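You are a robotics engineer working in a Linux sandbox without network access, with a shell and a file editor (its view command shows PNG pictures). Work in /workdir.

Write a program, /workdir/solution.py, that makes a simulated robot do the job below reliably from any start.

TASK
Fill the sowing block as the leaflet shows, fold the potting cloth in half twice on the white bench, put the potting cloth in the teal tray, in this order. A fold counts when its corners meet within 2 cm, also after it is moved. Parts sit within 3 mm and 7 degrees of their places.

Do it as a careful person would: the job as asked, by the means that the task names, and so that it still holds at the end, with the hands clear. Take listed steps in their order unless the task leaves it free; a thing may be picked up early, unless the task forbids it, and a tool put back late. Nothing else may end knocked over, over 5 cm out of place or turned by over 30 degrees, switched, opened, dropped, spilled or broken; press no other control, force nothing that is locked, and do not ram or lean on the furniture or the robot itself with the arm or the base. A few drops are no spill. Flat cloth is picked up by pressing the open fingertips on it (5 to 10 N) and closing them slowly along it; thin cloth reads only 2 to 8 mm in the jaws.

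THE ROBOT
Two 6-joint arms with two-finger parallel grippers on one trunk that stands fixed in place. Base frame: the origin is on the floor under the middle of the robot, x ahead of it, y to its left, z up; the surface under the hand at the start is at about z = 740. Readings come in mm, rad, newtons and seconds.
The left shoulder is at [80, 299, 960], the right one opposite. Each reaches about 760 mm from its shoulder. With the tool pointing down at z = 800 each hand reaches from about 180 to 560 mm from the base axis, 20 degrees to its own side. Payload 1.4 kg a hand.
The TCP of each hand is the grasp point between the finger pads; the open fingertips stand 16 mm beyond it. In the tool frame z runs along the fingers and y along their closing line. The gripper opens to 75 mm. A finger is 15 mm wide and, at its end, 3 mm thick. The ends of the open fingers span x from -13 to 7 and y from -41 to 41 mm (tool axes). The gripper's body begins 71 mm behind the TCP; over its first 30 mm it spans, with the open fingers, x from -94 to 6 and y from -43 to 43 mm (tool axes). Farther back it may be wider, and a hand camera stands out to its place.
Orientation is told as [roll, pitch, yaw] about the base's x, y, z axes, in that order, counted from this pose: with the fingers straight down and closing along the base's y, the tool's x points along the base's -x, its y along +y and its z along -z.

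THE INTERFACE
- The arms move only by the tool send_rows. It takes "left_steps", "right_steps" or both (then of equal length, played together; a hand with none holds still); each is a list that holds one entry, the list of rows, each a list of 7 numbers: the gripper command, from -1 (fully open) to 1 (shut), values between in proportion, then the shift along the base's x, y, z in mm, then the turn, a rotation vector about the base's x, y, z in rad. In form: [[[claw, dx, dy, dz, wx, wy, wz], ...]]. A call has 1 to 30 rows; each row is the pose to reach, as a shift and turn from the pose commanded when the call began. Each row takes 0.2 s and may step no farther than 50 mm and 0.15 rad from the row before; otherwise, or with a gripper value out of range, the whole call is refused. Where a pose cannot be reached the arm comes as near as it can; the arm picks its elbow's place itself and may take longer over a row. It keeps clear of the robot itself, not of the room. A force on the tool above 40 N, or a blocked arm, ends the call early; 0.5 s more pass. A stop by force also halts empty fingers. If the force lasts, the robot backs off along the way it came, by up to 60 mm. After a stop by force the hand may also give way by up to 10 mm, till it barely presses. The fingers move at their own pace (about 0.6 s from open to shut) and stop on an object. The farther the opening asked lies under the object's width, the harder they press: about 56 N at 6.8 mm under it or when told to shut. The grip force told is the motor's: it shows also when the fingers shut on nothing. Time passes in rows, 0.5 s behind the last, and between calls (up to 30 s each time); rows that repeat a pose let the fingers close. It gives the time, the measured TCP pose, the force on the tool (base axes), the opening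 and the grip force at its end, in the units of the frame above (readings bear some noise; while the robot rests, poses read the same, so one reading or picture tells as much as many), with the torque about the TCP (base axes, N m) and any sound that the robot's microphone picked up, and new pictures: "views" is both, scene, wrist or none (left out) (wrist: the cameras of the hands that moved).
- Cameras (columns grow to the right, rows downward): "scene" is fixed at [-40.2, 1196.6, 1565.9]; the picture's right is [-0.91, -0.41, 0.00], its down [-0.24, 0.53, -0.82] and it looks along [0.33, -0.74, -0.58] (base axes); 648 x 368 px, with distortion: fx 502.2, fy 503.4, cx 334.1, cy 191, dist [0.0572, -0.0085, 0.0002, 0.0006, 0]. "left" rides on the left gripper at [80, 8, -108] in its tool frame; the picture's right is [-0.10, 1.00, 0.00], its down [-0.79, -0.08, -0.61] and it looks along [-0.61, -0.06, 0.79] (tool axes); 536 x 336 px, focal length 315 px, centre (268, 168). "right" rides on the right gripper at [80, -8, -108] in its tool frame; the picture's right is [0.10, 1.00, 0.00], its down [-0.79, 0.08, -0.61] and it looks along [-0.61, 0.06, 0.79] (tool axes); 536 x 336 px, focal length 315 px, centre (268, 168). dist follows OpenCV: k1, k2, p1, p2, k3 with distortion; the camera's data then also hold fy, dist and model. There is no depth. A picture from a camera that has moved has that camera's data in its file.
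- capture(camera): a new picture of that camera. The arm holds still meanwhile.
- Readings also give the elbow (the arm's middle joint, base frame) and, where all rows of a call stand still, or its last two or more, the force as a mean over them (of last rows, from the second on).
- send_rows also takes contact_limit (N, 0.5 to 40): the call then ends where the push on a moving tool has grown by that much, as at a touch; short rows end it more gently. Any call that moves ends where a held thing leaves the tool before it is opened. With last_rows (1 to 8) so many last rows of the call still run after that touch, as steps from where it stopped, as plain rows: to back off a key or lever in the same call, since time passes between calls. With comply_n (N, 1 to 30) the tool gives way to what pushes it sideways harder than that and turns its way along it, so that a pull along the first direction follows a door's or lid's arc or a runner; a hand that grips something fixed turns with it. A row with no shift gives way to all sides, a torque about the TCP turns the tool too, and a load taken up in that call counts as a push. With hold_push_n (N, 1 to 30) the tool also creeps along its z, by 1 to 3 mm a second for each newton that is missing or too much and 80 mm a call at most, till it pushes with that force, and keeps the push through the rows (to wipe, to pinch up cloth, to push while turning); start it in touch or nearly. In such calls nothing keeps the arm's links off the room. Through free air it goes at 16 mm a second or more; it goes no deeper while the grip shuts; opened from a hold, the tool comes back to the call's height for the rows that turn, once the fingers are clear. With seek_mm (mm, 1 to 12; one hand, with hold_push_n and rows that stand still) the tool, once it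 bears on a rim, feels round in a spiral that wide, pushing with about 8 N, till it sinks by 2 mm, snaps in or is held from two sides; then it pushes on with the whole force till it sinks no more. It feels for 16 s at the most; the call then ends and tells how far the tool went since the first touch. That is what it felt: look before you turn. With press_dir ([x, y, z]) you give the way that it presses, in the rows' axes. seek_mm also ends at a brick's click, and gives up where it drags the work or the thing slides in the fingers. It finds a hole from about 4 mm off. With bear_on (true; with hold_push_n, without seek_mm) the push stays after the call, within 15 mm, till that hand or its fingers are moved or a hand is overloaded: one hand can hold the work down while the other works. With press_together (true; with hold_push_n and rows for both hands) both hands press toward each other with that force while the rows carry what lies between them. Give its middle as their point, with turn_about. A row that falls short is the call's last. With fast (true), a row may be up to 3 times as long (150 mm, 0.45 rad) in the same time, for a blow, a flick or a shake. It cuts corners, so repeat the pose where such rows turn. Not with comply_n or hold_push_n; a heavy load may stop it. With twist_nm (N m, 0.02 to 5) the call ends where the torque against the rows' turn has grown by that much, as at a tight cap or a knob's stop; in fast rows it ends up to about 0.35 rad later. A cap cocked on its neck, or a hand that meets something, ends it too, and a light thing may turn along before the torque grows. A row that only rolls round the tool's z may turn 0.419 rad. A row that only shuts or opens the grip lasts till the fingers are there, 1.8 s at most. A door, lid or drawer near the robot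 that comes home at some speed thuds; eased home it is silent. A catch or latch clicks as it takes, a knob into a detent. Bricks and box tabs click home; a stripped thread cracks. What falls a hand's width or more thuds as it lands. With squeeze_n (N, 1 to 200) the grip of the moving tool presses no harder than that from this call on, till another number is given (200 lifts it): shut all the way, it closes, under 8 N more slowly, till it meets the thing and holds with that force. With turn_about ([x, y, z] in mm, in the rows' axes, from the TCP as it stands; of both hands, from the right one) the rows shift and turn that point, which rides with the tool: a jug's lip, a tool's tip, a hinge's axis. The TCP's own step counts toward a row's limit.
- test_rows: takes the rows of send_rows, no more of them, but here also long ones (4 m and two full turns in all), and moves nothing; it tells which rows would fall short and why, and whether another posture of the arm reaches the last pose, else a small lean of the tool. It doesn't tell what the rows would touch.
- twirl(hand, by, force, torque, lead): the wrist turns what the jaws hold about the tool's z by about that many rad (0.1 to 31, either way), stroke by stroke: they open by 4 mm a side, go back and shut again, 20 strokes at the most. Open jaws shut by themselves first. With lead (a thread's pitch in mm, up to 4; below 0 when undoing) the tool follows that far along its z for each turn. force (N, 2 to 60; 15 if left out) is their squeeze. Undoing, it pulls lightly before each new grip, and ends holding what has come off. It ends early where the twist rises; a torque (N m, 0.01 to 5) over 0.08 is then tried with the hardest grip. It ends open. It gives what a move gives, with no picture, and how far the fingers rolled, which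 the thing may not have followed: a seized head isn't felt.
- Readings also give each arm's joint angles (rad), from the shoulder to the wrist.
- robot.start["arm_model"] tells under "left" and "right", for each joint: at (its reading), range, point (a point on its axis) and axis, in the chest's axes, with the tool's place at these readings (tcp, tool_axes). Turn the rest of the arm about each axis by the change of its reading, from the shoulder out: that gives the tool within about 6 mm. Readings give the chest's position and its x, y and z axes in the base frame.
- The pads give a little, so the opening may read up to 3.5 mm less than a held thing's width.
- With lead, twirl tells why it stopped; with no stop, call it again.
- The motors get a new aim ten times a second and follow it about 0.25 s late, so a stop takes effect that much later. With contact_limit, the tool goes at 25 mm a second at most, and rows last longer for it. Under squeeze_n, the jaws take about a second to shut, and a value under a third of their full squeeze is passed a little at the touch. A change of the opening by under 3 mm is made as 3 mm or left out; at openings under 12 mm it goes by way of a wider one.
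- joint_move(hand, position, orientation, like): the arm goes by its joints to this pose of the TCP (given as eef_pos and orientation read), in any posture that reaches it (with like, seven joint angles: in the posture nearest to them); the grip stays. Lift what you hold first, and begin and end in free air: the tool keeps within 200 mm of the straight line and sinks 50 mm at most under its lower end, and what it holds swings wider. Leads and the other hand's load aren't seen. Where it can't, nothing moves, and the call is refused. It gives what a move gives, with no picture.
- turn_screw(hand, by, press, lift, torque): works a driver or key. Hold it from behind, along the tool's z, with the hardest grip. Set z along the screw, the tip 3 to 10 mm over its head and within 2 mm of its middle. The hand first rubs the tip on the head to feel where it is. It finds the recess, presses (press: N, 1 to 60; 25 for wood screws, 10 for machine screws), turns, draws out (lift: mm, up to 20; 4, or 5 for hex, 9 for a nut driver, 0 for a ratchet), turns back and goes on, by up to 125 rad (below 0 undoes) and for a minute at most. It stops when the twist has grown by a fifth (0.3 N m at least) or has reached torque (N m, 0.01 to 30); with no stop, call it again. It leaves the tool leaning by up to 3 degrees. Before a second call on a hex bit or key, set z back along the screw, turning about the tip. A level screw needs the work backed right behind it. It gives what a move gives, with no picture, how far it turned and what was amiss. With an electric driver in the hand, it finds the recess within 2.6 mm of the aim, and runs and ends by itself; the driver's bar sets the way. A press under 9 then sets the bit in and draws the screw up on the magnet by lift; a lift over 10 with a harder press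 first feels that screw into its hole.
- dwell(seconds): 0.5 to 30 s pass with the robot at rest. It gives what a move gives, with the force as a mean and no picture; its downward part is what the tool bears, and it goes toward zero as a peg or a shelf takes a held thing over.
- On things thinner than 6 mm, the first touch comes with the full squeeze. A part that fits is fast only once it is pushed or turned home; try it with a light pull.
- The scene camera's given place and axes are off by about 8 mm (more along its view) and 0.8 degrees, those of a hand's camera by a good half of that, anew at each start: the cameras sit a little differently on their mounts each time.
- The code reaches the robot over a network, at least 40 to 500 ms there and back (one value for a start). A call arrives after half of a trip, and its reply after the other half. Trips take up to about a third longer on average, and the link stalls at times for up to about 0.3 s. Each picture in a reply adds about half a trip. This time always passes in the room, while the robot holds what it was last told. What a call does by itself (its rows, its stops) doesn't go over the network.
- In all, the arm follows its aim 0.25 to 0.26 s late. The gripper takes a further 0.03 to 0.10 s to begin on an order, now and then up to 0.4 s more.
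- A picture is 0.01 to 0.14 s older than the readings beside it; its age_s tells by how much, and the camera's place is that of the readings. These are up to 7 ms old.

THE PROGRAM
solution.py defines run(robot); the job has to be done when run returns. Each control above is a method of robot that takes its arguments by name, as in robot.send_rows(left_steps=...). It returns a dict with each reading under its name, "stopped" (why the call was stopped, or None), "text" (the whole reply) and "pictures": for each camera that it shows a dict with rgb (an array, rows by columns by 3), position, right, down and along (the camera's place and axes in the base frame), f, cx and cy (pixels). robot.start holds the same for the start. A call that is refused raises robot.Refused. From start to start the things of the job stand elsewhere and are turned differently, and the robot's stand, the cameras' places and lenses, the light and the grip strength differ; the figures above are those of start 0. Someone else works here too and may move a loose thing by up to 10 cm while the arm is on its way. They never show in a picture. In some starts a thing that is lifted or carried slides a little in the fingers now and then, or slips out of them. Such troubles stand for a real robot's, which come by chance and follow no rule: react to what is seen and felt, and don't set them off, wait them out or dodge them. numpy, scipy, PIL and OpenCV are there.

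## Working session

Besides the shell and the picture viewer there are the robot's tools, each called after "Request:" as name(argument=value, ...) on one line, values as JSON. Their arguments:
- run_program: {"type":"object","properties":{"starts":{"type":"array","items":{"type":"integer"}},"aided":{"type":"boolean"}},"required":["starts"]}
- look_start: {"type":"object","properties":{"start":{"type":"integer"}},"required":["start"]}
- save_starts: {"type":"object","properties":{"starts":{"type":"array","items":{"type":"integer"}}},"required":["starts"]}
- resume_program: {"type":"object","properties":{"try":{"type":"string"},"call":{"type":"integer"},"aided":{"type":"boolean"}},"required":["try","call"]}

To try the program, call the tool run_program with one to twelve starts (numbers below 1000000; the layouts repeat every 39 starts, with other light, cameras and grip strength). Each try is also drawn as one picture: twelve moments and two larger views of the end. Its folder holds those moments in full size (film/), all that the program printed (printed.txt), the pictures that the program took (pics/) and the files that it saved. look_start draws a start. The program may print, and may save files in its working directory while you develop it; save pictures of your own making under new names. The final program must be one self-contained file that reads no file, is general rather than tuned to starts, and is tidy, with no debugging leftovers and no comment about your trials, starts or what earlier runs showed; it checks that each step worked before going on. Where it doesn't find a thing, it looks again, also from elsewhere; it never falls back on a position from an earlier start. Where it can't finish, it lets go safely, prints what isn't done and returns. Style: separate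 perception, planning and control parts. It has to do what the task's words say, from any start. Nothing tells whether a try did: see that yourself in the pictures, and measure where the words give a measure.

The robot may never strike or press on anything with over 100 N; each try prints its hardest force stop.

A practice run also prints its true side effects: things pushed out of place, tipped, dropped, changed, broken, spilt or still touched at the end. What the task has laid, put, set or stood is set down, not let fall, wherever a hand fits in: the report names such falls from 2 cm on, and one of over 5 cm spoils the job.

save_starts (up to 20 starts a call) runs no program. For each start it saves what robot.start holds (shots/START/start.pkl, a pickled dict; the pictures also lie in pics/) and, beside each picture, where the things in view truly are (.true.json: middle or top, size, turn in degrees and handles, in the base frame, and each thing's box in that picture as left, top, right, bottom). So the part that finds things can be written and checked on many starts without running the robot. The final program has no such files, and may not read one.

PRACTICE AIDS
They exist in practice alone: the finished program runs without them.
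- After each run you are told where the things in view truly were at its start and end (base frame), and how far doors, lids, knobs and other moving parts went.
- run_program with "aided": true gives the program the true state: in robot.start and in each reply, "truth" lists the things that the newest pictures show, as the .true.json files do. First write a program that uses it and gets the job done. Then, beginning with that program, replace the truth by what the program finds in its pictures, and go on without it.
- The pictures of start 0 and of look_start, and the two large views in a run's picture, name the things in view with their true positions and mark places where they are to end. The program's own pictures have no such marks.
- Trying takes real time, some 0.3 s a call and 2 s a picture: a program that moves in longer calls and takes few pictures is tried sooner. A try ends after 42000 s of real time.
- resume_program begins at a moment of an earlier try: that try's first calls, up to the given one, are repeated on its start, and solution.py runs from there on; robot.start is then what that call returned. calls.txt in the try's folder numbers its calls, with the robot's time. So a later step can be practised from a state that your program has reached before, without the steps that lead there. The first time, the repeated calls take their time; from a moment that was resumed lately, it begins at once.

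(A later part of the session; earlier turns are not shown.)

```bash
cd /workdir && cat src/20_see.py src/25_seeparts.py
```

```text
# ======================================================================================================
# Perception: pictures and edges
# ======================================================================================================

def sample(image, pixels):
    """The image's values at sub-pixel places of any array shape; zero outside."""
    flat = np.zeros((-(-max(pixels.size, 2) // 1024) * 512, 2), np.float32)
    count = pixels.size // 2
    flat[:count] = pixels.reshape(-1, 2)
    values = cv2.remap(image, flat.reshape(-1, 512, 2), None, cv2.INTER_LINEAR)
    return values.reshape(len(flat), -1)[:count].reshape(pixels.shape[:-1] + image.shape[2:])


def soft(value, low, high):
    """0 at low, 1 at high, linear between."""
    return np.clip((value - low) / (high - low), 0, 1).astype(np.float32)


class Lens:
    """A pinhole camera model."""

    def __init__(self, picture):
        self.focal = picture["f"]
        self.centre = np.array([picture["cx"], picture["cy"]]) - 0.5
        self.shape = picture["rgb"].shape[:2]

    def project(self, camera, points):
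        local = apply(np.linalg.inv(camera), points)
        pixels = local[..., :2] / np.maximum(local[..., 2:], 1.0) * self.focal + self.centre
        return np.clip(pixels, -5000, 5000)

    def free_of(self, camera, hulls, margin=3):
        """1 where none of the convex bodies covers the picture, with a margin in pixels."""
        free = np.ones(self.shape, np.uint8)
        for hull in hulls:
            if apply(np.linalg.inv(camera), hull)[:, 2].min() > 5:
                cv2.fillConvexPoly(free, cv2.convexHull(np.round(self.project(camera, hull)).astype(np.int32)), 0)
        kernel = np.ones((2 * margin + 1,) * 2, np.uint8)
        return cv2.erode(free, kernel, borderType=cv2.BORDER_CONSTANT, borderValue=0).astype(np.float32)


class View:
    """A picture of a hand camera, with colours told relative to the bench's white."""

    def __init__(self, picture, rig, joints, gap, load=()):
        self.rig, self.lens, self.joints, self.gap, self.load = rig, rig.lens, joints, gap, load
        rgb = picture["rgb"].astype(np.float32)
        self.edges = cv2.GaussianBlur(np.sqrt(rgb + 8), (0, 0), 0.7)
        right, down = (cv2.Sobel(self.edges, -1, *order, scale=1 / 8) for order in ((1, 0), (0, 1)))
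        self.tensor = cv2.GaussianBlur(np.dstack([(right * right).sum(2), (right * down).sum(2), (down * down).sum(2)]), (0, 0), 1.2)
        self.place()
        smooth = cv2.GaussianBlur(rgb, (0, 0), 0.8) + 6
        relative = smooth / self.bench_white(smooth)
        self.light = relative.mean(2)
        self.red = np.log(relative[..., 0] / relative[..., 1])
        self.blue = np.log(relative[..., 2] / relative[..., 1])

    def place(self, pitch=0.0):
        """Take the camera's pose from the rig's present calibration, with the wrist pitched by so much more."""
        self.tool = self.rig.tool(self.joints + pitch * np.eye(6)[3])
        self.camera = self.tool @ self.rig.mount
        pixels = grid_of(*map(np.arange, self.lens.shape))[:, ::-1]
        beyond = np.abs(self.on_plane(pixels, TRUNK_MIDDLE[2] + TRUNK_HALF[2]) - TRUNK_MIDDLE) - TRUNK_HALF
        past_trunk = (beyond[:, :2].max(1) > 8) | (self.camera[0, 3] > 250) | (self.camera[2, 3] < 860)
        self.free = self.lens.free_of(self.rig.mount, Hand.hulls(self.gap)) * past_trunk.reshape(self.lens.shape)

    def bench_white(self, rgb):
        pixels = grid_of(np.arange(0, self.lens.shape[1], 4), np.arange(0, self.lens.shape[0], 4))
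        colours, spots = sample(rgb, pixels), self.on_plane(pixels, BENCH)
        plain = ((sample(self.free, pixels) > 0.5) & (colours.max(1) < 1.35 * colours.min(1)) & (colours[:, 1] > 100)
                 & (np.abs(spots[:, 0] - 450) < 300) & (np.abs(spots[:, 1]) < 650))
        if plain.sum() > 150:
            self.rig.white = np.median(colours[plain], 0)
        return self.rig.white

    def project(self, points):
        return self.lens.project(self.camera, points)

    def on_plane(self, pixels, height):
        rays = np.concatenate([(pixels - self.lens.centre) / self.lens.focal, np.ones_like(pixels[..., :1])], -1)
        rays = rays @ self.camera[:3, :3].T
        return self.camera[:3, 3] + rays * (height - self.camera[2, 3]) / np.minimum(rays[..., 2:], -1e-3)

    def free_of(self, hulls, margin=2):
        return self.free * self.lens.free_of(self.camera, hulls, margin)

    def normals(self, points, directions):
        """Pixels of points on an edge, and the edge's normals in the picture."""
        pixels = self.project(points)
        along = unit(self.project(points + directions * 0.5) - pixels)
        return pixels, along[..., ::-1] * [1, -1]

    def find_edges(self, pixels, normals, reach):
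        """Offset and weight of the strongest colour edge within reach along each normal."""
        steps = np.arange(-reach - 0.5, reach + 0.51, 0.25)
        profile = sample(self.edges, pixels[:, None] + steps[:, None] * normals[:, None])
        slope, steps = np.linalg.norm(profile[:, 4:] - profile[:, :-4], axis=2), steps[2:-2]
        peak, strength = slope.argmax(1), slope.max(1)
        crest = np.maximum(slope - 0.8 * strength[:, None], 0) * (np.abs(steps - steps[peak, None]) < 1.1)
        offsets = (crest * steps).sum(1) / (crest.sum(1) + 1e-9)
        return offsets, np.minimum(strength / 1.2, 1) * (peak > 0) * (peak < len(steps) - 1)


@dataclass
class Fit:
    pose: np.ndarray
    covariance: np.ndarray
    support: float
    count: int


def spread_of(shift, turn, axes=np.eye(3)):
    """Information matrix of a pose known to these standard deviations along and about the axes."""
    scaled = np.kron(np.eye(2), axes) / np.r_[np.broadcast_to(shift, 3), np.broadcast_to(turn, 3)]
    return scaled @ scaled.T


def snap(view, usable, outline, pose, shifts):
    """Of the shifted poses, the one whose outline lies on the strongest edges, and that strength from 0 to 1."""
    points, directions = outline(apply(np.linalg.inv(pose), view.camera[:3, 3]))
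    normals = view.normals(apply(pose, points), directions @ pose[:3, :3].T)[1]
    pixels = view.project(apply(pose, points) + shifts[:, None])
    step = np.linalg.norm(sample(view.edges, pixels + 0.8 * normals) - sample(view.edges, pixels - 0.8 * normals), axis=2)
    seen = sample(usable, pixels)
    strengths = (seen * step / (step + 0.9)).sum(1) / (seen.sum(1) + 0.2 * len(points))
    return shifted(pose, shifts[strengths.argmax()]), strengths.max()


def align(sights, outline, pose, information, reaches, prior=None):
    """Move a thing's pose till its outline lies on the edges in the pictures.

    sights are pairs of a view and a mask of its usable pixels; information tells how firmly the pose is tied to
    the prior. The support is the share of the visible outline that ends on an edge.
    """
    prior = pose if prior is None else prior
    hessian, support, count = information, 0.0, 0
    for reach in reaches:
        found = []
        for view, usable in sights:
            points, directions = outline(apply(np.linalg.inv(pose), view.camera[:3, 3]))
            pixels, normals = view.normals(apply(pose, points), directions @ pose[:3, :3].T)
            seen = sample(usable, pixels) > 0.99
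            offsets, weights = view.find_edges(pixels[seen], normals[seen], reach)
            found.append((view, points[seen], pixels[seen] + normals[seen] * offsets[:, None], normals[seen], weights))
        weights = np.concatenate([entry[4] for entry in found])

        def misses(trial):
            return np.concatenate([((view.project(apply(trial, points)) - goals) * normals).sum(1)
                                   for view, points, goals, normals, _ in found])

        for _ in range(3):
            miss = misses(pose)
            slopes = np.array([(misses(nudged(pose, step)) - miss) / step.sum()
                               for step in np.diag([0.01] * 3 + [1e-4] * 3)])
            weighted = slopes * (weights**2 / (1 + (miss / max(reach / 4, 0.4))**2))
            hessian = weighted @ slopes.T + information
            pose = nudged(pose, -np.linalg.solve(hessian, weighted @ miss + information @ twist_between(prior, pose)))
        count = len(weights)
        support = ((np.abs(misses(pose)) < 0.8) & (weights > 0.2)).sum() / max(count, 1)
    return Fit(pose, np.linalg.inv(hessian), support, count)


# ======================================================================================================
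# Perception: the block, and what it tells about the arms
# ======================================================================================================

def levelled(block):
    return pose_of([*block[:2, 3], Block.TOP], about(2, heading(block[:3, 0])))


def search_block(view, usable, middle, span, yaws):
    """The likeliest level pose of the block's pattern of wood and holes, within span of middle."""
    cell = 4.0
    wood = soft(view.red, 0.15, 0.3) * soft(-view.blue, 0.15, 0.3) * soft(view.light, 0.12, 0.2) * soft(view.light, 0.8, 0.6)
    around_light = cv2.morphologyEx(view.light, cv2.MORPH_CLOSE, np.ones((41, 41), np.uint8))
    evidence = np.dstack([2 * wood - 1, soft(view.light / around_light, 0.85, 0.55) * 2]) * usable[..., None]
    offsets = np.arange(-(span + 160) // cell, (span + 160) // cell + 1) * cell
    spots = grid_of(middle[0] + offsets, middle[1] + offsets, [Block.TOP]).reshape(len(offsets), -1, 3)
    woods, darks = cv2.split(sample(evidence, view.project(spots)))
    stencil = grid_of(np.arange(-38, 39) * cell, np.arange(-38, 39) * cell, [0])
    inside = (np.abs(spots[..., :2] - middle[:2]) <= span).all(-1)
    toward = -view.camera[:3, 2]
    best = (-np.inf, None)
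    for yaw in yaws:
        local = stencil @ about(2, yaw)
        rim = (np.linalg.norm(local[:, None] - Block.HOLES, axis=2) - Block.BORES).min(1)
        edge = (np.abs(local[:, :2]) - Block.HALF).max(1)
        zones = [(edge < -2) & (rim > 2), (edge > 4) & (edge < 14) & (stencil @ toward < 0), rim < -2]
        top, around, holes = ((zone / zone.sum()).reshape(77, 77).astype(np.float32) for zone in zones)
        score = np.where(inside, cv2.filter2D(woods, -1, top - 0.5 * around) + cv2.filter2D(darks, -1, holes - top), -9)
        if score.max() > best[0]:
            best = (score.max(), pose_of(spots[np.unravel_index(score.argmax(), score.shape)], about(2, yaw)))
    return best[1]


def find_block(view, usable_at, middle, span, yaws, flips=(0.0,)):
    """The best edge fit of the block around the search's result, which may be a hole's pitch off.

    usable_at gives the usable pixels for a pose of the block, or for an unknown one.
    """
    guess = search_block(view, usable_at(None), middle, span, yaws)
    guesses = [guess @ pose_of([slide, 0, 0], about(2, flip)) for slide in (0, -51, 51) for flip in flips]
    fits = [align([(view, usable_at(guess))], Block.outline, guess, spread_of(25, 4 * DEG), (9, 6, 4, 3, 2, 1.5))
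            for guess in guesses]
    return max(fits, key=lambda fit: fit.support * min(fit.count, 200))


class Rig:
    """Where an arm's tool and camera truly are, given its joint readings.

    The errors are a shift and turn of the workspace, which the joints follow only so far, joint offsets, sag under
    the hand's weight, and a shift and turn of the tool. The tool's place reads about true at the workspace's middle.
    """

    USUAL = np.r_[0, 0, 2, np.array([0, -0.5, 0, *[0] * 6, 0.25, 0.25, 0.8, 0.4]) * DEG, 0.7, 0, -1.1, 0, 0, 0]
    SPREAD = np.r_[12, 8, 3, np.array([0.3, 0.5, 1, 1, 0.3, 0.3, 2.8, 1.5, 3, 0.3, 0.4, 0.6, 0.7]) * DEG, [0.8] * 3, [0.25 * DEG] * 3]
    FOLLOWED = 0.15

    def __init__(self, start, side):
        picture = start["pictures"][side]
        self.kinematics, self.lens = Kinematics(start, side), Lens(picture)
        self.middle = np.array([400, self.kinematics.base[1], 850])
        self.errors = self.USUAL
        self.white = np.full(3, 180.0, np.float32)
        axes = rot(rotvec(np.array([picture["right"], picture["down"], picture["along"]]).T))
        self.mount = np.linalg.inv(read_pose(start, side)) @ pose_of(picture["position"], axes)

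    def bend(self, joints, errors):
        kinematics, small = self.kinematics, 1e-3
        move = pose_of(self.middle + small * errors[:3], rot(small * errors[3:6])) @ pose_of(-self.middle)
        follow = (kinematics.inverse(move @ kinematics.forward(joints)) - joints) / small
        follow *= self.FOLLOWED / np.maximum(np.abs(follow).max(-1, keepdims=True), self.FOLLOWED)
        return follow + errors[6:12] + kinematics.levers(joints) * np.r_[0, errors[12:16], 0]

    def tool(self, joints, errors=None):
        errors = self.errors if errors is None else errors
        return self.kinematics.forward(joints + self.bend(joints, errors)) @ pose_of(errors[16:19], rot(errors[19:]))

    def joints_for(self, tool, rounds=5):
        """The readings at which the tool truly has this pose."""
        joints = true = self.kinematics.inverse(tool @ np.linalg.inv(pose_of(self.errors[16:19], rot(self.errors[19:]))))
        for _ in range(rounds):
            joints = true - self.bend(joints, self.errors)
        return np.where(true[..., 2:3] > 0.25, joints, true)

    def fit_mount(self, view):
        """Correct the camera's place on the hand by the fingers' outline; tells whether that was found."""
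        points, directions = Hand.outline(view.gap)
        pixels, normals = view.normals(apply(view.tool, points), directions @ view.tool[:3, :3].T)
        grey = cv2.GaussianBlur(view.edges.mean(2), (0, 0), 2)
        slope = np.dstack([cv2.Sobel(grey, -1, 1, 0), cv2.Sobel(grey, -1, 0, 1)])
        shifts = grid_of(*[np.arange(-12, 12.1, 1.5)] * 3)
        across = (sample(slope, view.project(apply(view.tool, points + shifts[:, None]))) * normals).sum(2)
        guess = view.tool @ pose_of(shifts[np.minimum(np.abs(across), 3).sum(1).argmax()])
        fit = align([(view, self.lens.free_of(view.camera, []))], lambda eye: (points, directions), guess,
                    spread_of(8, 0.4 * DEG), (5, 3, 2, 1.5), view.tool)
        if fit.support > 0.6:
            self.mount = np.linalg.inv(fit.pose) @ view.camera
            view.place()
        return fit.support > 0.6


def read_pose(reply, side):
    axes = Rotation.from_euler("xyz", reply[side + "_orientation"]).as_matrix() @ about(1, np.pi)
    return pose_of(reply[side + "_eef_pos"], axes)


class Sighting:
    """The block's pose as one camera saw it, with the means to weigh a miss against it.

    Sightings with the same stay number saw the block at the same place.
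    """

    def __init__(self, view, fit, stay):
        self.rig, self.joints, self.stay = view.rig, view.joints, stay
        self.seen = np.linalg.inv(view.tool) @ fit.pose
        lever = fit.pose[:3, 3] - apply(view.tool, [0, 0, -170])
        play = np.block([[np.eye(3), np.cross(np.eye(3), lever).T], [np.zeros((3, 3)), np.eye(3)]])
        play = play * np.r_[[0.5] * 3, [0.12 * DEG] * 3]
        self.whiten = np.linalg.inv(np.linalg.cholesky(fit.covariance + play @ play.T))


def calibrate(sightings):
    """Fit the rigs' errors and the block's places to the sightings; gives its last place and each sighting's miss."""
    rigs, size = list(dict.fromkeys(sighting.rig for sighting in sightings)), len(Rig.SPREAD)
    joints, seen, whiten, stays = (np.array([getattr(sighting, name) for sighting in sightings])
                                   for name in ("joints", "seen", "whiten", "stay"))
    owners = np.array([rigs.index(sighting.rig) for sighting in sightings])

    def unpack(values):
        scaled, places = values[:size * len(rigs)].reshape(-1, size), values[size * len(rigs):].reshape(-1, 3)
        blocks = pose_of(places * [1, 1, 0] + Block.TOP * UP, about(2, places[:, 2] / 100))
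        return Rig.USUAL + scaled * Rig.SPREAD, blocks

    def misses(values):
        errors, blocks = unpack(values)
        tools, middles = np.zeros(seen.shape), []
        for k, rig in enumerate(rigs):
            poses = rig.tool(np.r_[joints[owners == k], [rig.kinematics.inverse(tool_pose(rig.middle))]], errors[k])
            tools[owners == k] = poses[:-1]
            middles.append((poses[-1, :3, 3] - rig.middle - [-1, -1, 2]) / 1.5)
        twists = twist_between(blocks[stays], tools @ seen)
        return np.concatenate([(whiten @ twists[..., None]).ravel(), *middles, values[:size * len(rigs)]])

    guess = [(rig.errors - Rig.USUAL) / Rig.SPREAD for rig in rigs]
    for k in np.unique(stays, return_index=True)[1]:
        block = sightings[k].rig.tool(joints[k]) @ seen[k]
        guess.append([*block[:2, 3], 100 * heading(block[:3, 0])])
    solution = least_squares(misses, np.concatenate(guess), loss="soft_l1", f_scale=2.5, max_nfev=20)
    errors, blocks = unpack(solution.x)
    for rig, found in zip(rigs, errors):
        rig.errors = found
    return blocks[-1], np.linalg.norm(solution.fun[:6 * len(sightings)].reshape(-1, 6), axis=1)


# ======================================================================================================
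# Perception: the parts
# ======================================================================================================

# Logarithms of red to green, of blue to green and of the brightness, each relative to the bench.
COLOURS = {
    "red": (0.95, -0.08, -0.65), "yellow": (0.2, -1.1, -0.33), "blue": (-0.41, 0.52, -0.5), "green": (-0.48, -0.42, -0.75),
    "purple": (0.4, 0.58, -0.8), "rubber": (0.64, -0.5, -0.5), "steel": (0.03, -0.02, -0.35), "beech": (0.18, -0.28, -0.2),
    "grey": (-0.03, 0.03, -0.55), "brass": (0.25, -0.93, -0.6), "milky": (0.01, 0.0, -0.2), "black": (0.02, 0.02, -1.25),
    "bristle": (0.14, -0.23, -0.35),
}


def likeness(view, material):
    """How well each pixel's colour fits a material, from 0 to 1; saturation may differ more than hue."""
    red, blue, light = COLOURS[material]
    strength = np.hypot(red, blue)
    along = ((view.red - red) * red + (view.blue - blue) * blue) / strength / (0.06 + 0.25 * strength)
    across = ((view.red - red) * blue - (view.blue - blue) * red) / strength / (0.06 + 0.1 * strength)
    return np.exp(-0.5 * (along**2 + across**2 + ((np.log(view.light) - light) / 0.45)**2)).astype(np.float32)


def part_scores(sights, part, poses):
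    """For each pose, how well the part's colours and sides would match the pictures, from 0 to 1."""
    feet, axes = poses[:, None, :3, 3], poses[:, None, :3, 2]
    heights, radii = part.bands[:, :1], part.bands[:, 1:]
    total, weight = np.zeros(len(poses)), np.zeros(len(poses))
    for view, usable in sights:
        near = np.flatnonzero(sample(cv2.dilate(usable, np.ones((41, 41))), view.project((feet + axes * 35)[:, 0])))
        centres, ray = feet[near] + axes[near] * heights, view.camera[:3, 3] - feet[near] - axes[near] * 35
        side = unit(np.cross(axes[near], ray))
        front = np.cross(side, axes[near])
        faces = np.stack([view.project(centres + radii * (0.83 * front + way * side)) for way in (0.55, -0.55)])
        rims = np.stack([view.project(centres + radii * way * side) for way in (1, -1)])
        materials = np.array(part.band_materials)
        colour = np.zeros(faces.shape[:-1])
        for material in set(part.band_materials):
            colour[..., materials == material] = sample(likeness(view, material), faces[:, :, materials == material])
        across = unit(rims[0] - rims[1])
        products = np.stack([across[..., 0]**2, 2 * across[..., 0] * across[..., 1], across[..., 1]**2], -1)
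        edge = soft(np.sqrt(np.maximum((sample(view.tensor, rims) * products).sum(-1), 0)), 0.05, 0.4)
        face_seen, rim_seen = sample(usable, faces), sample(usable, rims)
        colour = (colour * face_seen).sum((0, 2)) / (face_seen.sum((0, 2)) + 1)
        edges = (edge * rim_seen).sum(2) / (rim_seen.sum(2) + 0.5)
        share = face_seen.mean((0, 2)) * soft(np.linalg.norm(ray[:, 0], axis=1), 900, 400)
        total[near] += share * np.sqrt(colour * np.sqrt(edges.prod(0)))
        weight[near] += share
    return total / (weight + 0.25)


def peaks(poses, scores, count, apart=15):
    """The best poses that lie apart from each other."""
    scores, best = scores.copy(), []
    middles = apply(poses, [0, 0, 35])
    for _ in range(count):
        k = scores.argmax()
        best.append(poses[k])
        scores[np.linalg.norm(middles - middles[k], axis=1) < apart] = -1
    return best


def level_shifts(span, step):
    offsets = np.arange(-span, span + 0.1, step)
    return grid_of(offsets, offsets, [0])


def fit_part(sights, part, guess, information, sunk=0.0):
    """Align a part from a guessed pose; gives the fit and a rating of it from 0 to 1."""
    fit = align(sights, lambda eye: part.outline(eye, sunk), guess, information, (4, 3, 2, 1.5))
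    return fit, float(np.sqrt(fit.support * part_scores(sights, part, fit.pose[None])[0]))


def search_part(sights, part, poses, information, count):
    """The best rated fit that starts from one of the poses."""
    scores = np.concatenate([part_scores(sights, part, poses[k:k + 20000]) for k in range(0, len(poses), 20000)])
    fits = []
    for peak in peaks(poses, scores, count, 25):
        guesses = shifted(peak, level_shifts(3, 1.5))
        fits.append(fit_part(sights, part, guesses[part_scores(sights, part, guesses).argmax()], information))
    return max(fits, key=lambda found: found[1])


def shown_share(view, usable, part, pose):
    points = part.outline(apply(np.linalg.inv(pose), view.camera[:3, 3]))[0]
    return (sample(usable, view.project(apply(pose, points))) > 0.99).mean()


def fit_held(view, part, gripped):
    """The part's pose in the tool frame. It may have slid from the pose it was gripped in, or clearly swung."""
    axes, sights = view.tool[:3, :3], [(view, view.free)]

    def snapped(swing, span, step):
        offsets = np.arange(-span, span + 0.1, step)
        guess = view.tool @ pose_of([0, 0, 0], about(1, swing)) @ gripped
        return snap(view, view.free, part.outline, guess, grid_of(offsets, [-0.4, 0, 0.4], offsets) @ axes.T)

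    def aligned(guess, swing):
        return align(sights, part.outline, guess, spread_of([0.7, 0.5, 0.7], [0.4 * DEG, swing, 0.4 * DEG], axes), (2, 1.5))

    fit = aligned(snapped(0, 5, 0.4)[0], 0.1 * DEG)
    say('  held',twist_between(gripped,np.linalg.inv(view.tool)@fit.pose)/[1,1,1,DEG,DEG,DEG],round(fit.support,2),view.gap)  # DEV
    if fit.support < 0.75:
        guess = max((snapped(swing, 16, 0.8) for swing in np.arange(-30, 31, 5) * DEG), key=lambda found: found[1])[0]
        slid = aligned(snap(view, view.free, part.outline, guess, level_shifts(0.9, 0.3)[:, [0, 2, 1]] @ axes.T)[0], 3 * DEG)
        say('  slid?',twist_between(gripped,np.linalg.inv(view.tool)@slid.pose)/[1,1,1,DEG,DEG,DEG],round(slid.support,2),'SLID'*int(slid.support>max(fit.support+.2,.66)))  # DEV
        if slid.support > max(fit.support + 0.2, 0.66):
            fit = slid
    mark(view,'held',part.outline,fit.pose)  # DEV
    return np.linalg.inv(view.tool) @ fit.pose if fit.support > 0.45 else gripped
```

```bash
cd /workdir && cat src/40_plan.py src/60_control.py
```

```text
# ======================================================================================================
# Planning: reach, clearance, ways and viewpoints
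# ======================================================================================================

CARRY_HEIGHT = 850.0


def reachable(kinematics, joints):
    return ((joints > kinematics.LIMITS[:, 0]) & (joints < kinematics.LIMITS[:, 1])).all(-1)


def segment_distance(points, start, end):
    span = end - start
    share = np.clip(((points - start) * span).sum(-1) / (span * span).sum(-1), 0, 1)
    return np.linalg.norm(points - start - span * share[..., None], axis=-1)


def body_clearance(kinematics, joints, gap=45.0):
    """Room between the hand and the robot's trunk and the arm's own links."""
    fingers = [[x, side * (gap / 2 + y), z, radius] for side in (1, -1)
               for x, y, z, radius in ((0, 0, 10, 6), (0, 4, -18, 6), (-5, 12, -55, 11), (-9, 8, -80, 15), (-79, 8, -77, 15))]
    balls = np.array([*fingers, [90, 0, -122, 22], [45, 0, -122, 8], [-44, 0, -115, 36]])
    centres = apply(kinematics.forward(joints), balls[:, :3])
    chain = kinematics.chain(joints)[..., None, :]
    trunk = np.linalg.norm(np.maximum(np.abs(centres - TRUNK_MIDDLE) - TRUNK_HALF, 0), axis=-1)
    foot = segment_distance(centres, kinematics.base - 100 * UP, kinematics.base) - 38
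    upper = segment_distance(centres, chain[..., 0, :, :], chain[..., 1, :, :]) - 42
    fore = segment_distance(centres, chain[..., 1, :, :], chain[..., 2, :, :]) - 38
    return (np.minimum.reduce([trunk, foot, upper, fore]) - balls[:, 3]).min(-1)


def arm_balls(kinematics, joints):
    """Centres and radii of balls that cover the forearm, the wrist, the hand and its camera."""
    hand = np.array([[-44, 0, -126, 48], [-79, 30, -85, 22], [-79, -30, -85, 22], [-9, 55, -80, 18], [-9, -55, -80, 18],
                     [90, 0, -122, 22], [45, 0, -122, 10], [-20, 0, -35, 32]])
    chain = kinematics.chain(joints)
    wrist = pose_of(chain[..., 3, :], about(2, joints[..., 0]) @ about(1, joints[..., 1:4].sum(-1)))
    forearm = chain[..., 2:3, :] + np.array([[0], [0.25], [0.5], [0.75]]) * (chain[..., 1:2, :] - chain[..., 2:3, :])
    centres = np.concatenate([apply(kinematics.forward(joints), hand[:, :3]), apply(wrist, [[-55, 0, -10]]), forearm], -2)
    return centres, np.r_[hand[:, 3], 43, 57, 42, 42, 42]


def room_between(one, other):
    """Room between two sets of balls."""
    apart = np.linalg.norm(one[0][..., :, None, :] - other[0][..., None, :, :], axis=-1)
    return (apart - one[1][:, None] - other[1]).min((-1, -2))


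def joint_way(kinematics, start, end, step=40.0):
    """Evenly spaced joint values after start up to end, in steps that one row can take."""
    poses = kinematics.forward(np.linspace(start, end, 13))
    shift = np.linalg.norm(np.diff(poses[:, :3, 3], axis=0), axis=1).max()
    turn = np.linalg.norm(rotvec(poses[1:, :3, :3] @ np.swapaxes(poses[:-1, :3, :3], 1, 2)), axis=1).max()
    return np.linspace(start, end, int(12 * max(shift / step, turn / 0.125)) + 2)[1:]


class Lookouts:
    """Postures of an arm from which its camera looks down on the bench from a safe height."""

    def __init__(self, rig):
        self.rig, kinematics = rig, rig.kinematics
        side = np.sign(kinematics.base[1])
        table = grid_of(np.arange(220, 541, 53), side * np.arange(-40, 641, 68), (895, 940, 985, 1030),
                        np.arange(-120, 121, 20) * DEG, np.arange(-22, 45, 11) * DEG)
        joints = kinematics.inverse(tool_pose(table[:, :3], table[:, 3], table[:, 4]))
        joints = joints[reachable(kinematics, joints) & (joints[:, 2] > 0.5)]
        self.joints = joints[body_clearance(kinematics, joints) > 35]

    def sight(self, points, gap, postures=None, load=()):
        """For each posture and point: 1 if seen from close by, less from afar or at a slant, 0 if hidden."""
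        lens, cameras = self.rig.lens, self.rig.tool(self.joints if postures is None else postures) @ self.rig.mount
        seen = sample(lens.free_of(self.rig.mount, [*Hand.hulls(gap), *load], 18), lens.project(cameras, points))
        rays = cameras[:, None, :3, 3] - points
        distance = np.linalg.norm(rays, axis=2)
        behind_trunk = (points[:, 0] + rays[..., 0] * (860 - points[:, 2]) / rays[..., 2]) < 178
        for hull in load:
            seen *= apply(cameras @ np.linalg.inv(self.rig.mount), hull)[..., 2:].min(1) > CARRY_HEIGHT - 6
        return seen * ~behind_trunk * soft(distance, 800, 330) * soft(rays[..., 2] / distance, 0.3, 0.55)

    def covering(self, points, gap, count, taken=(), load=()):
        """Postures that together show the points best, each unlike the others and those taken before."""
        sight, need, chosen = self.sight(points, gap, load=load), np.ones(len(points)), list(taken)
        for _ in range(count):
            novelty = np.ones(len(sight))
            for joints in chosen:
                novelty *= 1 - 0.7 * np.exp(-((self.joints - joints)**2).sum(1))
            best = (sight @ need * novelty).argmax()
            need *= 1 - 0.65 * sight[best]
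            chosen.append(self.joints[best])
        return chosen[len(taken):]

    def near(self, points, gap, joints, load=()):
        """The given posture if it shows the points well, or else a similar one that does."""
        postures = np.r_[[joints], self.joints]
        apart = np.linalg.norm((postures - joints) * [2, 1.5, 1, 1, 1.5, 0.7], axis=1)
        rating = self.sight(points, gap, postures, load).mean(1) - 0.2 * apart - 0.15 * (apart > 0)
        return postures[rating.argmax()]

    def spread(self, points, gap, count, taken):
        """Postures that show nearly all of the points and lie far apart in the joints."""
        sight = self.sight(points, gap).mean(1)
        pool, chosen = self.joints[sight > 0.72 * sight.max()], list(taken)
        for _ in range(count):
            apart = np.linalg.norm((pool[:, None] - np.array(chosen)) * [1.5, 1.5, 1, 1, 1.5, 0.7], axis=2)
            chosen.append(pool[apart.min(1).argmax()])
        return chosen[len(taken):]


def shortest_tour(start, stops):
    stops, tour = list(stops), [start]
    while stops:
        tour.append(stops.pop(int(np.argmin([np.abs(stop - tour[-1]).max() for stop in stops]))))
    return tour[1:]


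def high_way(kinematics, start, end, load=(), other=None):
    """Joint values from one raised posture to another, bowed to keep hand and load up and off the other arm's balls."""
    way, balls = joint_way(kinematics, start, end), np.array([*Hand.balls(40), *([*point, 0] for hull in load for point in hull)])
    bow = np.sin(np.linspace(0, np.pi, len(way) + 1)[1:, None])
    best = (-np.inf, way)
    for aside, back, out in itertools.product((0, 0.15, 0.35), (0, 0.1, 0.2, 0.35), (0, 0.25, 0.5)):
        trial = way + bow * [aside * np.sign(kinematics.base[1]), -back, 0, -out, 0, 0]
        height = (apply(kinematics.forward(trial), balls[:, :3])[..., 2] - balls[:, 3]).min(1)
        room = min(height.min() - min(CARRY_HEIGHT, height[0], height[-1]) + 2, body_clearance(kinematics, trial).min() - 20, 0)
        if other is not None:
            apart = room_between(arm_balls(kinematics, trial), other)
            room = min(room, apart.min() - min(30, apart[0], apart[-1]) + 2)
        if room > best[0]:
            best = (room, trial)
        if room == 0:
            break
    stops = np.r_[[start], best[1]]
    return np.concatenate([joint_way(kinematics, a, b, 48) for a, b in zip(stops, stops[1:])])


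# ======================================================================================================
# Control
# ======================================================================================================

class Arm:
    """One arm's readings and commands. The command leads the wanted joints by the lag that friction causes.

    The load is a list of hulls in the tool frame.
    """

    FRICTION = np.array([1.5, 4.0, 2.0, 0.7, 1.0, 1.2]) / 1000
    STIFFNESS = np.array([80.0, 80.0, 80.0, 12.0, 12.0, 12.0]) * 1000

    def __init__(self, start, side):
        self.side, self.rig = side, Rig(start, side)
        self.kinematics = self.rig.kinematics
        self.touching = True
        self.read(start)
        self.take_stock()
        self.opening, self.load = self.gap, []

    def read(self, reply):
        self.joints = self.kinematics.inverse(read_pose(reply, self.side))
        self.gap = reply[self.side + "_finger_gap"]
        self.force = np.array(reply[self.side + "_contact_force"])
        if not self.touching:
            self.lag = self.command - self.joints

    def take_stock(self):
        """Go on from where the arm stands, as the robot does after a call that ended early."""
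        self.command, self.lag, self.drift = self.joints, np.zeros(6), np.zeros(6)

    @property
    def pose(self):
        return self.rig.tool(self.joints)

    @property
    def balls(self):
        return arm_balls(self.kinematics, self.joints)

    @property
    def wanted(self):
        return self.command - self.lag

    @property
    def goal(self):
        return self.rig.tool(self.wanted)

    def bearing(self, joints, force):
        """How far the soft joints must be led past their values for the fingertips to press down with a force."""
        def height(values):
            return apply(self.kinematics.forward(values), Hand.TIP * UP)[..., 2]

        return force * (height(joints)[..., None] - height(joints[..., None, :] + 1e-4 * np.eye(6))) / 1e-4 / self.STIFFNESS

    def rows(self, commands, gaps):
        origin = self.kinematics.forward(self.command)
        return [[float(np.clip(1 - 2 * gap / Hand.OPEN, -1, 1)), *map(float, twist_between(origin, pose))]
                for pose, gap in zip(self.kinematics.forward(commands), gaps)]


class Body:
    """Moves the arms and takes their pictures."""

    def __init__(self, robot):
        self.robot = robot
        self.left, self.right = self.arms = Arm(robot.start, "left"), Arm(robot.start, "right")

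    def other(self, arm):
        return self.right if arm is self.left else self.left

    def read(self, reply):
        for arm in self.arms:
            arm.read(reply)
        return reply

    def play(self, ways, gaps=None, rest=0, touching=False, **options):
        """Lead arms through wanted joint values while their fingers go evenly to new gaps.

        Tells whether all rows ran. In free air the lag is measured anew at the end.
        """
        count = max(len(way) for way in ways.values())
        tracks = {}
        for arm, way in ways.items():
            way = np.r_[way, np.repeat(way[-1:], count + rest - len(way), 0)]
            ahead = way[np.minimum(np.arange(len(way)) + 1, len(way) - 1)] - np.r_[[arm.wanted], way[:-1]]
            lags = []
            for step in ahead:
                drift = np.where(np.abs(step) > 0.0004, np.sign(step), arm.drift)
                arm.lag, arm.drift = arm.lag + arm.FRICTION * (drift - arm.drift), drift
                lags.append(arm.lag)
            gap = (gaps or {}).get(arm, arm.opening)
            tracks[arm] = way + lags, np.interp(np.arange(1, len(way) + 1), [0, count], [arm.opening, gap])
        for first in range(0, count + rest, 30):
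            part = {arm: (commands[first:first + 30], widths[first:first + 30]) for arm, (commands, widths) in tracks.items()}
            steps = {arm.side + "_steps": [arm.rows(*part[arm])] for arm in part}
            reply = self.robot.send_rows(views="none", **steps, **options)
            for arm, (commands, widths) in part.items():
                arm.command, arm.opening, arm.touching = commands[-1], widths[-1], touching
            self.read(reply)
            if reply["stopped"] or "out of reach" in reply["text"]:
                for arm in part:
                    arm.take_stock()
                return False
        return True

    def allows(self, arm, poses):
        """Whether the robot finds these tool poses within its reach and clear of itself."""
        rows = arm.rows(arm.rig.joints_for(poses), [arm.opening] * len(poses))
        return "short" not in self.robot.test_rows(**{arm.side + "_steps": [rows]})["text"]

    def follow_all(self, courses, step=30.0, gaps=None, **options):
        """Move tools in straight lines through equally many poses each, in step with each other."""
        stops = np.array([[arm.goal, *poses] for arm, poses in courses.items()])
        lines = np.concatenate([poses_between(stops[:, k], stops[:, k + 1], step) for k in range(stops.shape[1] - 1)])
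        return self.play({arm: arm.rig.joints_for(lines[:, k]) for k, arm in enumerate(courses)}, gaps, **options)

    def follow(self, arm, poses, step=30.0, **options):
        return self.follow_all({arm: poses}, step, **options)

    def travel(self, arm, joints, gap=None):
        """Go from one raised posture to another."""
        if np.abs(joints - arm.wanted).max() < 0.02 and gap in (None, arm.opening):
            return True
        way = high_way(arm.kinematics, arm.wanted, joints, arm.load, self.other(arm).balls)
        return self.play({arm: way}, None if gap is None else {arm: gap}, rest=1)

    def settle(self, arm, pose, point, across=0.6, upright=2.0, tries=6):
        """Correct the arm till a point that rides with the tool is where the pose puts it; tells whether it is.

        Small level misses are left to the wrist, whose friction throws the tool off least.
        """
        for _ in range(tries):
            miss = apply(arm.pose, point) - apply(pose, point)
            say('   settle',miss,twist_between(pose,arm.pose)[3:]/DEG)  # DEV
            if np.hypot(*miss[:2]) < across and abs(miss[2]) < upright:
                return True
            steps = np.eye(6)[3:5] * 0.001
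            slopes = (apply(arm.rig.tool(arm.joints + steps), point) - apply(arm.pose, point)).T
            turns = np.linalg.solve(slopes[:2], -0.85 * miss[:2])
            if abs(miss[2] + slopes[2] @ turns) < upright and np.abs(turns).max() < 25:
                self.play({arm: (arm.wanted + turns @ steps)[None]}, rest=1)
            else:
                self.follow(arm, [nudged(arm.pose, 0.8 * twist_between(arm.pose, pose))], 3.0, rest=1)
        return False

    def grip(self, arm, gap, force=200):
        """Open or shut the fingers, and tell the gap that they reach."""
        self.play({arm: arm.wanted[None]}, {arm: gap}, rest=1, touching=True, squeeze_n=force)
        return arm.gap

    def look(self, arm):
        """A picture taken at rest."""
        for _ in range(3):
            before = arm.pose
            self.read(self.robot.dwell(seconds=0.5))
            if np.abs(twist_between(before, arm.pose) * [1, 1, 1, 150, 150, 150]).max() < 1.0:
                break
        return View(self.robot.capture(camera=arm.side)["pictures"][arm.side], arm.rig, arm.joints, arm.gap, arm.load)
```

```bash
cd /workdir && cat src/70_survey.py src/74_fill.py
```

```text
# ======================================================================================================
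# The job
# ======================================================================================================

class Workplace:
    """What is known of the things on the bench, and the looking that keeps it up to date."""

    def __init__(self, robot):
        self.body = Body(robot)
        self.left, self.right = self.body.arms
        self.lookouts = {arm: Lookouts(arm.rig) for arm in self.body.arms}
        self.block, self.places, self.seated = None, {}, []
        self.first_views = [View(robot.start["pictures"][arm.side], arm.rig, arm.joints, arm.gap) for arm in self.body.arms]

    def park(self, arm):
        side = np.sign(arm.kinematics.base[1])
        self.body.travel(arm, arm.kinematics.inverse(tool_pose([270, side * 520, 980], side * 0.5, 0.1)))

    def look_from(self, arm, joints, gap=0.0):
        self.body.travel(arm, joints, None if arm.load else gap)
        return self.body.look(arm)

    def fit_mounts(self):
        for arm, view in zip(self.body.arms, self.first_views):
            others = iter(self.lookouts[arm].covering(np.array([[400, arm.kinematics.base[1], BENCH]]), Hand.OPEN, 3))
            while not arm.rig.fit_mount(view):
                joints = next(others, None)
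                if joints is None:
                    raise Failure(f"the {arm.side} camera does not show its fingers")
                view = self.look_from(arm, joints, Hand.OPEN)

    def sight_block(self, view):
        """The empty block in a picture of a camera that may be some degrees off; None if it is not there."""
        def fits():
            if self.block is not None:
                yield align([(view, view.free)], Block.outline, self.block, spread_of(25, 4 * DEG), (9, 6, 4, 3, 2, 1.5))
                yaws = heading(self.block[:3, 0]) + np.arange(-12, 13, 3) * DEG
                for pitch in (0, 4, -4, 8, -8):
                    view.place(pitch * DEG)
                    yield find_block(view, lambda pose: view.free, self.block[:2, 3], 60, yaws)
            for pitch in (0, 5, -5):
                view.place(pitch * DEG)
                yield find_block(view, lambda pose: view.free, np.array([590, 330]), 240, np.arange(0, 180, 4) * DEG, (0, np.pi))

        return next((fit for fit in fits() if fit.support > 0.72 and fit.count > 200), None)

    def survey(self):
        """Find the block and calibrate both arms on it; gives the left camera's pictures."""
        self.fit_mounts()
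        sightings, views = [], []

        def note(view):
            views.append(view)
            fit = self.sight_block(view)
            if fit is not None:
                sightings.append(Sighting(view, fit, sightings[-1].stay if sightings else 0))
                self.block, misses = calibrate(sightings)
                if misses[-1] > 7 and len(sightings) > 1:
                    sightings[-1].stay += 1
                    self.block, misses = calibrate(sightings)
                say('block',round(fit.support,2),fit.count,'stay',sightings[-1].stay,'misses',misses.round(1))  # DEV

        self.park(self.right)
        area = grid_of(np.arange(450, 760, 40), np.arange(120, 600, 40), [Block.TOP])
        for joints in self.lookouts[self.left].covering(area, 0.0, 5):
            if self.block is None:
                note(self.look_from(self.left, joints))
        if self.block is None:
            raise Failure("the sowing block was not found")
        for arm in self.body.arms:
            taken = [arm.joints]
            while (missing := 7 - sum(sighting.rig is arm.rig for sighting in sightings)) > 0:
                if len(taken) > 20:
                    raise Failure(f"the {arm.side} camera does not recognise the sowing block")
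                postures = self.lookouts[arm].spread(apply(self.block, np.r_[Block.HOLES, Block.CORNERS]), 0.0, missing, taken)
                taken += postures
                for joints in shortest_tour(arm.joints, postures):
                    note(self.look_from(arm, joints))
            self.park(arm)
        self.sightings=sightings  # DEV
        for view in views:
            view.place()
        return [view for view in views if view.rig is self.left.rig]


    def obstacles(self, *without):
        places = {**self.places, **{part: seat_of(self.block, part) for part in self.seated}}
        return Obstacles(self.block, {part: pose for part, pose in places.items() if part not in without})

    def usable(self, view, part=None, before=None, block=None):
        """The pixels that neither the load nor another known part covers; with before, only parts nearer than that count."""
        eye = view.camera[:3, 3]
        reach = np.inf if before is None else np.linalg.norm(before - eye)
        places = {**self.places, **{other: seat_of(self.block if block is None else block, other) for other in self.seated}}
        hulls = [other.hull(pose) for other, pose in places.items() if other is not part and np.linalg.norm(pose[:3, 3] - eye) < reach]
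        return view.free_of(hulls + [apply(view.tool, hull) for hull in view.load])

    def find_part(self, part, views, fallen):
        """The best fit and its rating for a part that stands on the bench or, if fallen, stands or lies anywhere."""
        spots = grid_of(np.arange(165, 800, 5), np.arange(-120, 680, 5), [BENCH])
        on_block = Block.distance(apply(np.linalg.inv(self.block), spots + 10 * UP)) < 0
        spots[on_block, 2] = Block.TOP
        sights = [(view, self.usable(view, part)) for view in views]
        count = 10 if "milky" in part.materials else 4
        found = search_part(sights, part, pose_of(spots if fallen else spots[~on_block]), spread_of([5, 5, 0.5], 0.5 * DEG), count)
        if fallen and found[1] < 0.6:
            poses = np.concatenate([pose_of(spots[k % 2::2], about(2, k * np.pi / 12)) @ part.lying() for k in range(24)])
            lying = search_part(sights[-6:], part, poses, spread_of([5, 5, 2], 5 * DEG), count)
            found = max(found, lying, key=lambda entry: entry[1])
        say('found',part.name,found[0].pose[:3,3],found[0].pose[:3,2],round(found[1],2))  # DEV
        return found

    def look_over(self, points, count, taken=()):
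        arm = self.left
        postures = self.lookouts[arm].covering(points, arm.gap if arm.load else 0.0, count, [view.joints for view in taken], arm.load)
        return [self.look_from(arm, joints) for joints in shortest_tour(arm.joints, postures)]

    def look_for_parts(self, views=(), fallen=False, held=None):
        """Look the bench over till all loose parts are found, closer and from other sides where one is in doubt."""
        self.places, views = {}, list(views)
        area = grid_of(np.arange(170, 720, 30), np.arange(40, 620, 30), [BENCH + 40])
        views += self.look_over(area, 5, views)
        for needed in (0.56, 0.52, 0.47, 0.42):
            doubts = []
            for part in sorted(PARTS, key=lambda part: "milky" in part.materials):
                if part not in [*self.seated, *self.places, held]:
                    fit, rating = self.find_part(part, views, fallen or needed < 0.55)
                    if rating > needed:
                        self.places[part] = fit.pose
                    else:
                        doubts.append(part.hull(fit.pose))
            if not doubts:
                return
            views += self.look_over(area * [1, 1.25, 1] - [0, 130, 0], 3, views) + self.look_over(np.concatenate(doubts), 2, views)

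    def look_for_block(self):
        """Find the block near where it was, with whatever sits in it."""
        views = []
        for count in range(5):
            around = self.block[:3, 3] + level_shifts(120 + 20 * count, 30)
            views += self.look_over(around, 1, views)
            view = views[-1]
            yaws = heading(self.block[:3, 0]) + np.arange(-45, 46, 3) * DEG

            def usable_at(pose):
                return self.usable(view, block=pose_of([0, 0, 0]) if pose is None else pose)

            fit = align([(view, usable_at(self.block))], Block.outline, self.block, spread_of(5, DEG), (9, 6, 4, 3, 2, 1.5))
            if fit.support < 0.7:
                fit = find_block(view, usable_at, self.block[:2, 3], 140, yaws)
            say('block again',fit.pose[:3,3],round(fit.support,2),fit.count); mark(view,'block',Block.outline,fit.pose)  # DEV
            if fit.support > 0.7 and fit.count > 100:
                self.block = levelled(fit.pose)
                return views
        raise Failure("the sowing block was not found again")

    def check_seated(self):
        """Look at the block from three sides and strike off the parts that do not sit in their holes."""
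        views = self.look_for_block()
        views += self.look_over(apply(self.block, Block.HOLES + 30 * UP), 3, views)
        for part in list(self.seated):
            seat = seat_of(self.block, part)
            sights = [(view, self.usable(view, part, seat[:3, 3])) for view in views]
            fit, rating = fit_part(sights, part, seat, spread_of(2, DEG), Block.HOLE_DEPTH + 2)
            miss = twist_between(seat, fit.pose)
            say('seated',part.name,miss/[1,1,1,DEG,DEG,DEG],round(fit.support,2),round(rating,2))  # DEV
            if rating < 0.3 or np.linalg.norm(miss[:3]) > 6:
                self.seated.remove(part)
        return views

    def refit_part(self, part, view):
        """The part's pose in a close picture, or as known if too little of it shows; raises if it is not there."""
        pose = self.obstacles().places[part]
        usable = self.usable(view, part, pose[:3, 3])
        if shown_share(view, usable, part, pose) < 0.4:
            say('  refit',part.name,'hidden'); mark(view,'part',part.outline,pose,usable)  # DEV
            return pose
        sunk = (Block.HOLE_DEPTH + 2) * (part in self.seated)
        guess = snap(view, usable, lambda eye: part.outline(eye, sunk), pose, level_shifts(7, 0.5))[0]
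        fit, rating = fit_part([(view, usable)], part, guess, spread_of([2, 2, 0.7], DEG if pose[2, 2] > 0.95 else 3 * DEG), sunk)
        say('  refit',part.name,twist_between(pose,fit.pose)/[1,1,1,DEG,DEG,DEG],round(rating,2),round(fit.support,2),fit.count); mark(view,'part',part.outline,fit.pose,usable)  # DEV
        if fit.support < 0.42 or rating < 0.22:
            raise Failure(f"the {part.name} is not where it was")
        upright = fit.pose[2, 2] > np.cos(2 * DEG)
        return pose_of(fit.pose[:3, 3]) if upright else fit.pose

    def refit_block(self, view):
        """The block's pose in a close picture, which also updates its place; raises if it is not where it was."""
        usable = self.usable(view)
        fit = align([(view, usable)], Block.outline, self.block, spread_of([2, 2, 0.4], np.array([0.15, 0.15, 0.5]) * DEG), (9, 6, 4, 3, 2, 1.5))
        say('  block',twist_between(self.block,fit.pose)/[1,1,1,DEG,DEG,DEG],round(fit.support,2),fit.count); mark(view,'block',Block.outline,fit.pose,usable)  # DEV
        if fit.support < 0.5:
            raise Failure("the block is not where it was")
        self.block = levelled(fit.pose)
        return fit.pose


class Filling:
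    """Puts the parts into the block with the left hand."""

    SQUEEZE = 35.0
    AIMS = (0.0, 2.5, -2.5)

    def __init__(self, workplace):
        self.workplace, self.body, self.arm = workplace, workplace.body, workplace.left
        self.part = self.gripped = self.held = self.aside_from = None
        self.misses = 0

    def router(self, part, *ignored):
        return Router(self.arm.rig, self.workplace.obstacles(part, *ignored), part)

    def allows(self, way):
        return self.body.allows(self.arm, way.poses[::-1])

    def plan_take(self, part):
        """The part to take and the way to it: the wanted one, or else a neighbour that stands in the way."""
        places = self.workplace.places
        if part not in places:
            raise Failure(f"the {part.name} was not found")
        self.aside_from = None
        for way in filter(self.allows, self.router(part).takes(places[part])):
            return part, way
        self.aside_from = places[part][:3, 3]
        near = sorted(set(places) - {part}, key=lambda other: np.linalg.norm(places[other][:3, 3] - self.aside_from))[:4]
        for other in sorted(near, key=lambda other: not any(self.router(part, other).takes(places[part]))):
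            for way in filter(self.allows, self.router(other).takes(places[other], self.aside_from)):
                return other, way
        raise Failure(f"the hand cannot get at the {part.name}")

    def look_at(self, points, way):
        """A picture of the points from the top of a way, or from near it."""
        arm = self.arm
        gap = arm.gap if arm.load else way.gap
        joints = self.workplace.lookouts[arm].near(points, gap, arm.rig.joints_for(way.poses[-1]), arm.load)
        return self.workplace.look_from(arm, joints, gap)

    def descend(self, poses):
        self.body.travel(self.arm, self.arm.rig.joints_for(poses[-1]))
        self.body.follow(self.arm, poses[-2::-1], 14.0, rest=1)

    def withdraw(self, poses):
        """Go up a way from the present height on."""
        above = poses[poses[:, 2, 3] > self.arm.pose[2, 3] + 2]
        if len(above):
            self.body.follow(self.arm, above, 14.0, rest=1)

    def note_hold(self, part, held):
        self.part, self.held = part, held
        self.arm.load = [part.hull(held)] if part else []

    def take(self, part, way):
        body, arm, workplace = self.body, self.arm, self.workplace
        planned = workplace.places[part]
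        say('take',part.name,way.poses[0][:3,3],'yaw',round(heading(-way.poses[0][:3,0])/DEG),'slant',round(way.slant/DEG),'room',round(way.room),'gap',way.gap)  # DEV

        def poses_after(view):
            workplace.places[part] = workplace.refit_part(part, view)
            return shifted(way.poses, apply(workplace.places[part], part.grip * UP) - apply(planned, part.grip * UP))

        poses = poses_after(self.look_at(part.hull(planned), way))
        try:
            self.descend(poses[3:])
            poses = poses_after(body.look(arm))
            body.follow(arm, poses[2::-1], 10.0, rest=1)
            body.settle(arm, poses[0], [0, 0, 0], 1.8, 3.0)
            gap = body.grip(arm, 0.0, self.SQUEEZE)
            if abs(gap - jaw_gap(part, part.grip) + 2) > 6:
                body.grip(arm, way.gap)
                raise Failure(f"the fingers missed the {part.name}")
            self.gripped = centred(np.linalg.inv(arm.pose) @ workplace.places.pop(part), part.grip)
            say('  gap',gap,'held',self.gripped[:3,3])  # DEV
            self.note_hold(part, self.gripped)
        finally:
            self.withdraw(poses)

    def check_hold(self, view):
        """Update how the part lies in the fingers; raises if it has left them."""
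        part = self.part
        if view.gap < 8:
            self.note_hold(None, None)
            raise Failure(f"the {part.name} slipped out of the fingers")
        self.note_hold(part, fit_held(view, part, self.gripped))
        change = twist_between(self.gripped, self.held)
        if np.linalg.norm(change[:3]) > 3.5 or abs(change[4]) > 4 * DEG:
            self.gripped = self.held
        view.load = self.arm.load

    def put(self):
        body, arm, workplace, part = self.body, self.arm, self.workplace, self.part
        self.check_hold(body.look(arm))
        router = self.router(part)
        place, way = next((put for put in router.puts(self.held, self.aside_from) if self.allows(put[1])), (None, None))
        if way is None:
            raise Failure(f"there is no place for the {part.name}")
        in_hole = place is router.seat
        say('put',part.name,in_hole,way.poses[0][:3,3],'yaw',round(heading(-way.poses[0][:3,0])/DEG),'slant',round(way.slant/DEG),'room',round(way.room))  # DEV
        aim = self.AIMS[self.misses % len(self.AIMS)] * unit(way.poses[0, :3, 0] * [1, 1, 0])

        def poses_after(view):
            self.check_hold(view)
            goal = shifted(seat_of(workplace.refit_block(view), part), aim) if in_hole else place
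            return shifted(placing(way.poses[0], self.held, goal), way.poses[:, :3, 3] - way.poses[0, :3, 3])

        sought = apply(workplace.block, np.r_[Block.HOLES, Block.CORNERS]) if in_hole else part.hull(place)
        poses = poses_after(self.look_at(sought, way))
        try:
            self.descend(poses[2:])
            poses = poses_after(body.look(arm))
            self.lower(poses, in_hole)
            body.grip(arm, way.gap)
            self.note_hold(None, None)
            self.misses = 0
            if in_hole:
                workplace.seated.append(part)
            else:
                workplace.places[part] = place
            self.withdraw(poses[:3])
            workplace.refit_part(part, body.look(arm))
        finally:
            self.withdraw(poses)

    def lower(self, poses, in_hole):
        """Set the held part down the last stretch of a way; raises if it stays on the hole's rim."""
        body, arm, foot = self.body, self.arm, self.held[:3, 3]

        def sinks(height, radius=0.0):
            goal = shifted(poses[0], height * UP)
            ring = shifted(goal, about(2, np.arange(9 if radius else 0) * np.pi / 4) @ [radius, 0, 0])
            body.follow(arm, [*ring, goal], 4.0, rest=1, touching=True)
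            say('  down',height,radius,apply(arm.pose, foot) - apply(goal, foot),arm.force)  # DEV
            return apply(arm.pose, foot)[2] - apply(goal, foot)[2] < 8.5

        if in_hole:
            body.settle(arm, shifted(poses[2], -2 * UP), foot, 0.8, 4.0)
        entered = not in_hole or any(sinks(6, radius) for radius in (0, 2.5, 5))
        if not (entered and sinks(-3)) and in_hole:
            self.misses += 1
            raise Failure(f"the {self.part.name} does not go into its hole")

    def review(self):
        """Find anew where everything is."""
        views = self.workplace.check_seated()
        self.workplace.look_for_parts(views, fallen=True, held=self.part)

    def run(self):
        """Seat the parts in the leaflet's order, and go over them again at the end."""
        workplace, troubles = self.workplace, 0
        for _ in range(60):
            wanted = [part for part in PARTS if part not in workplace.seated]
            if not wanted:
                self.review()
                if len(workplace.seated) == len(PARTS):
                    return
                continue
            try:
                misses = self.misses
                if self.part is None:
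                    self.take(*self.plan_take(wanted[0]))
                self.put()
            except Failure as trouble:
                say('TROUBLE',trouble)  # DEV
                troubles += 1
                if troubles > 12:
                    raise
                if self.misses == misses:
                    self.review()
        raise Failure("the block does not get full")
```

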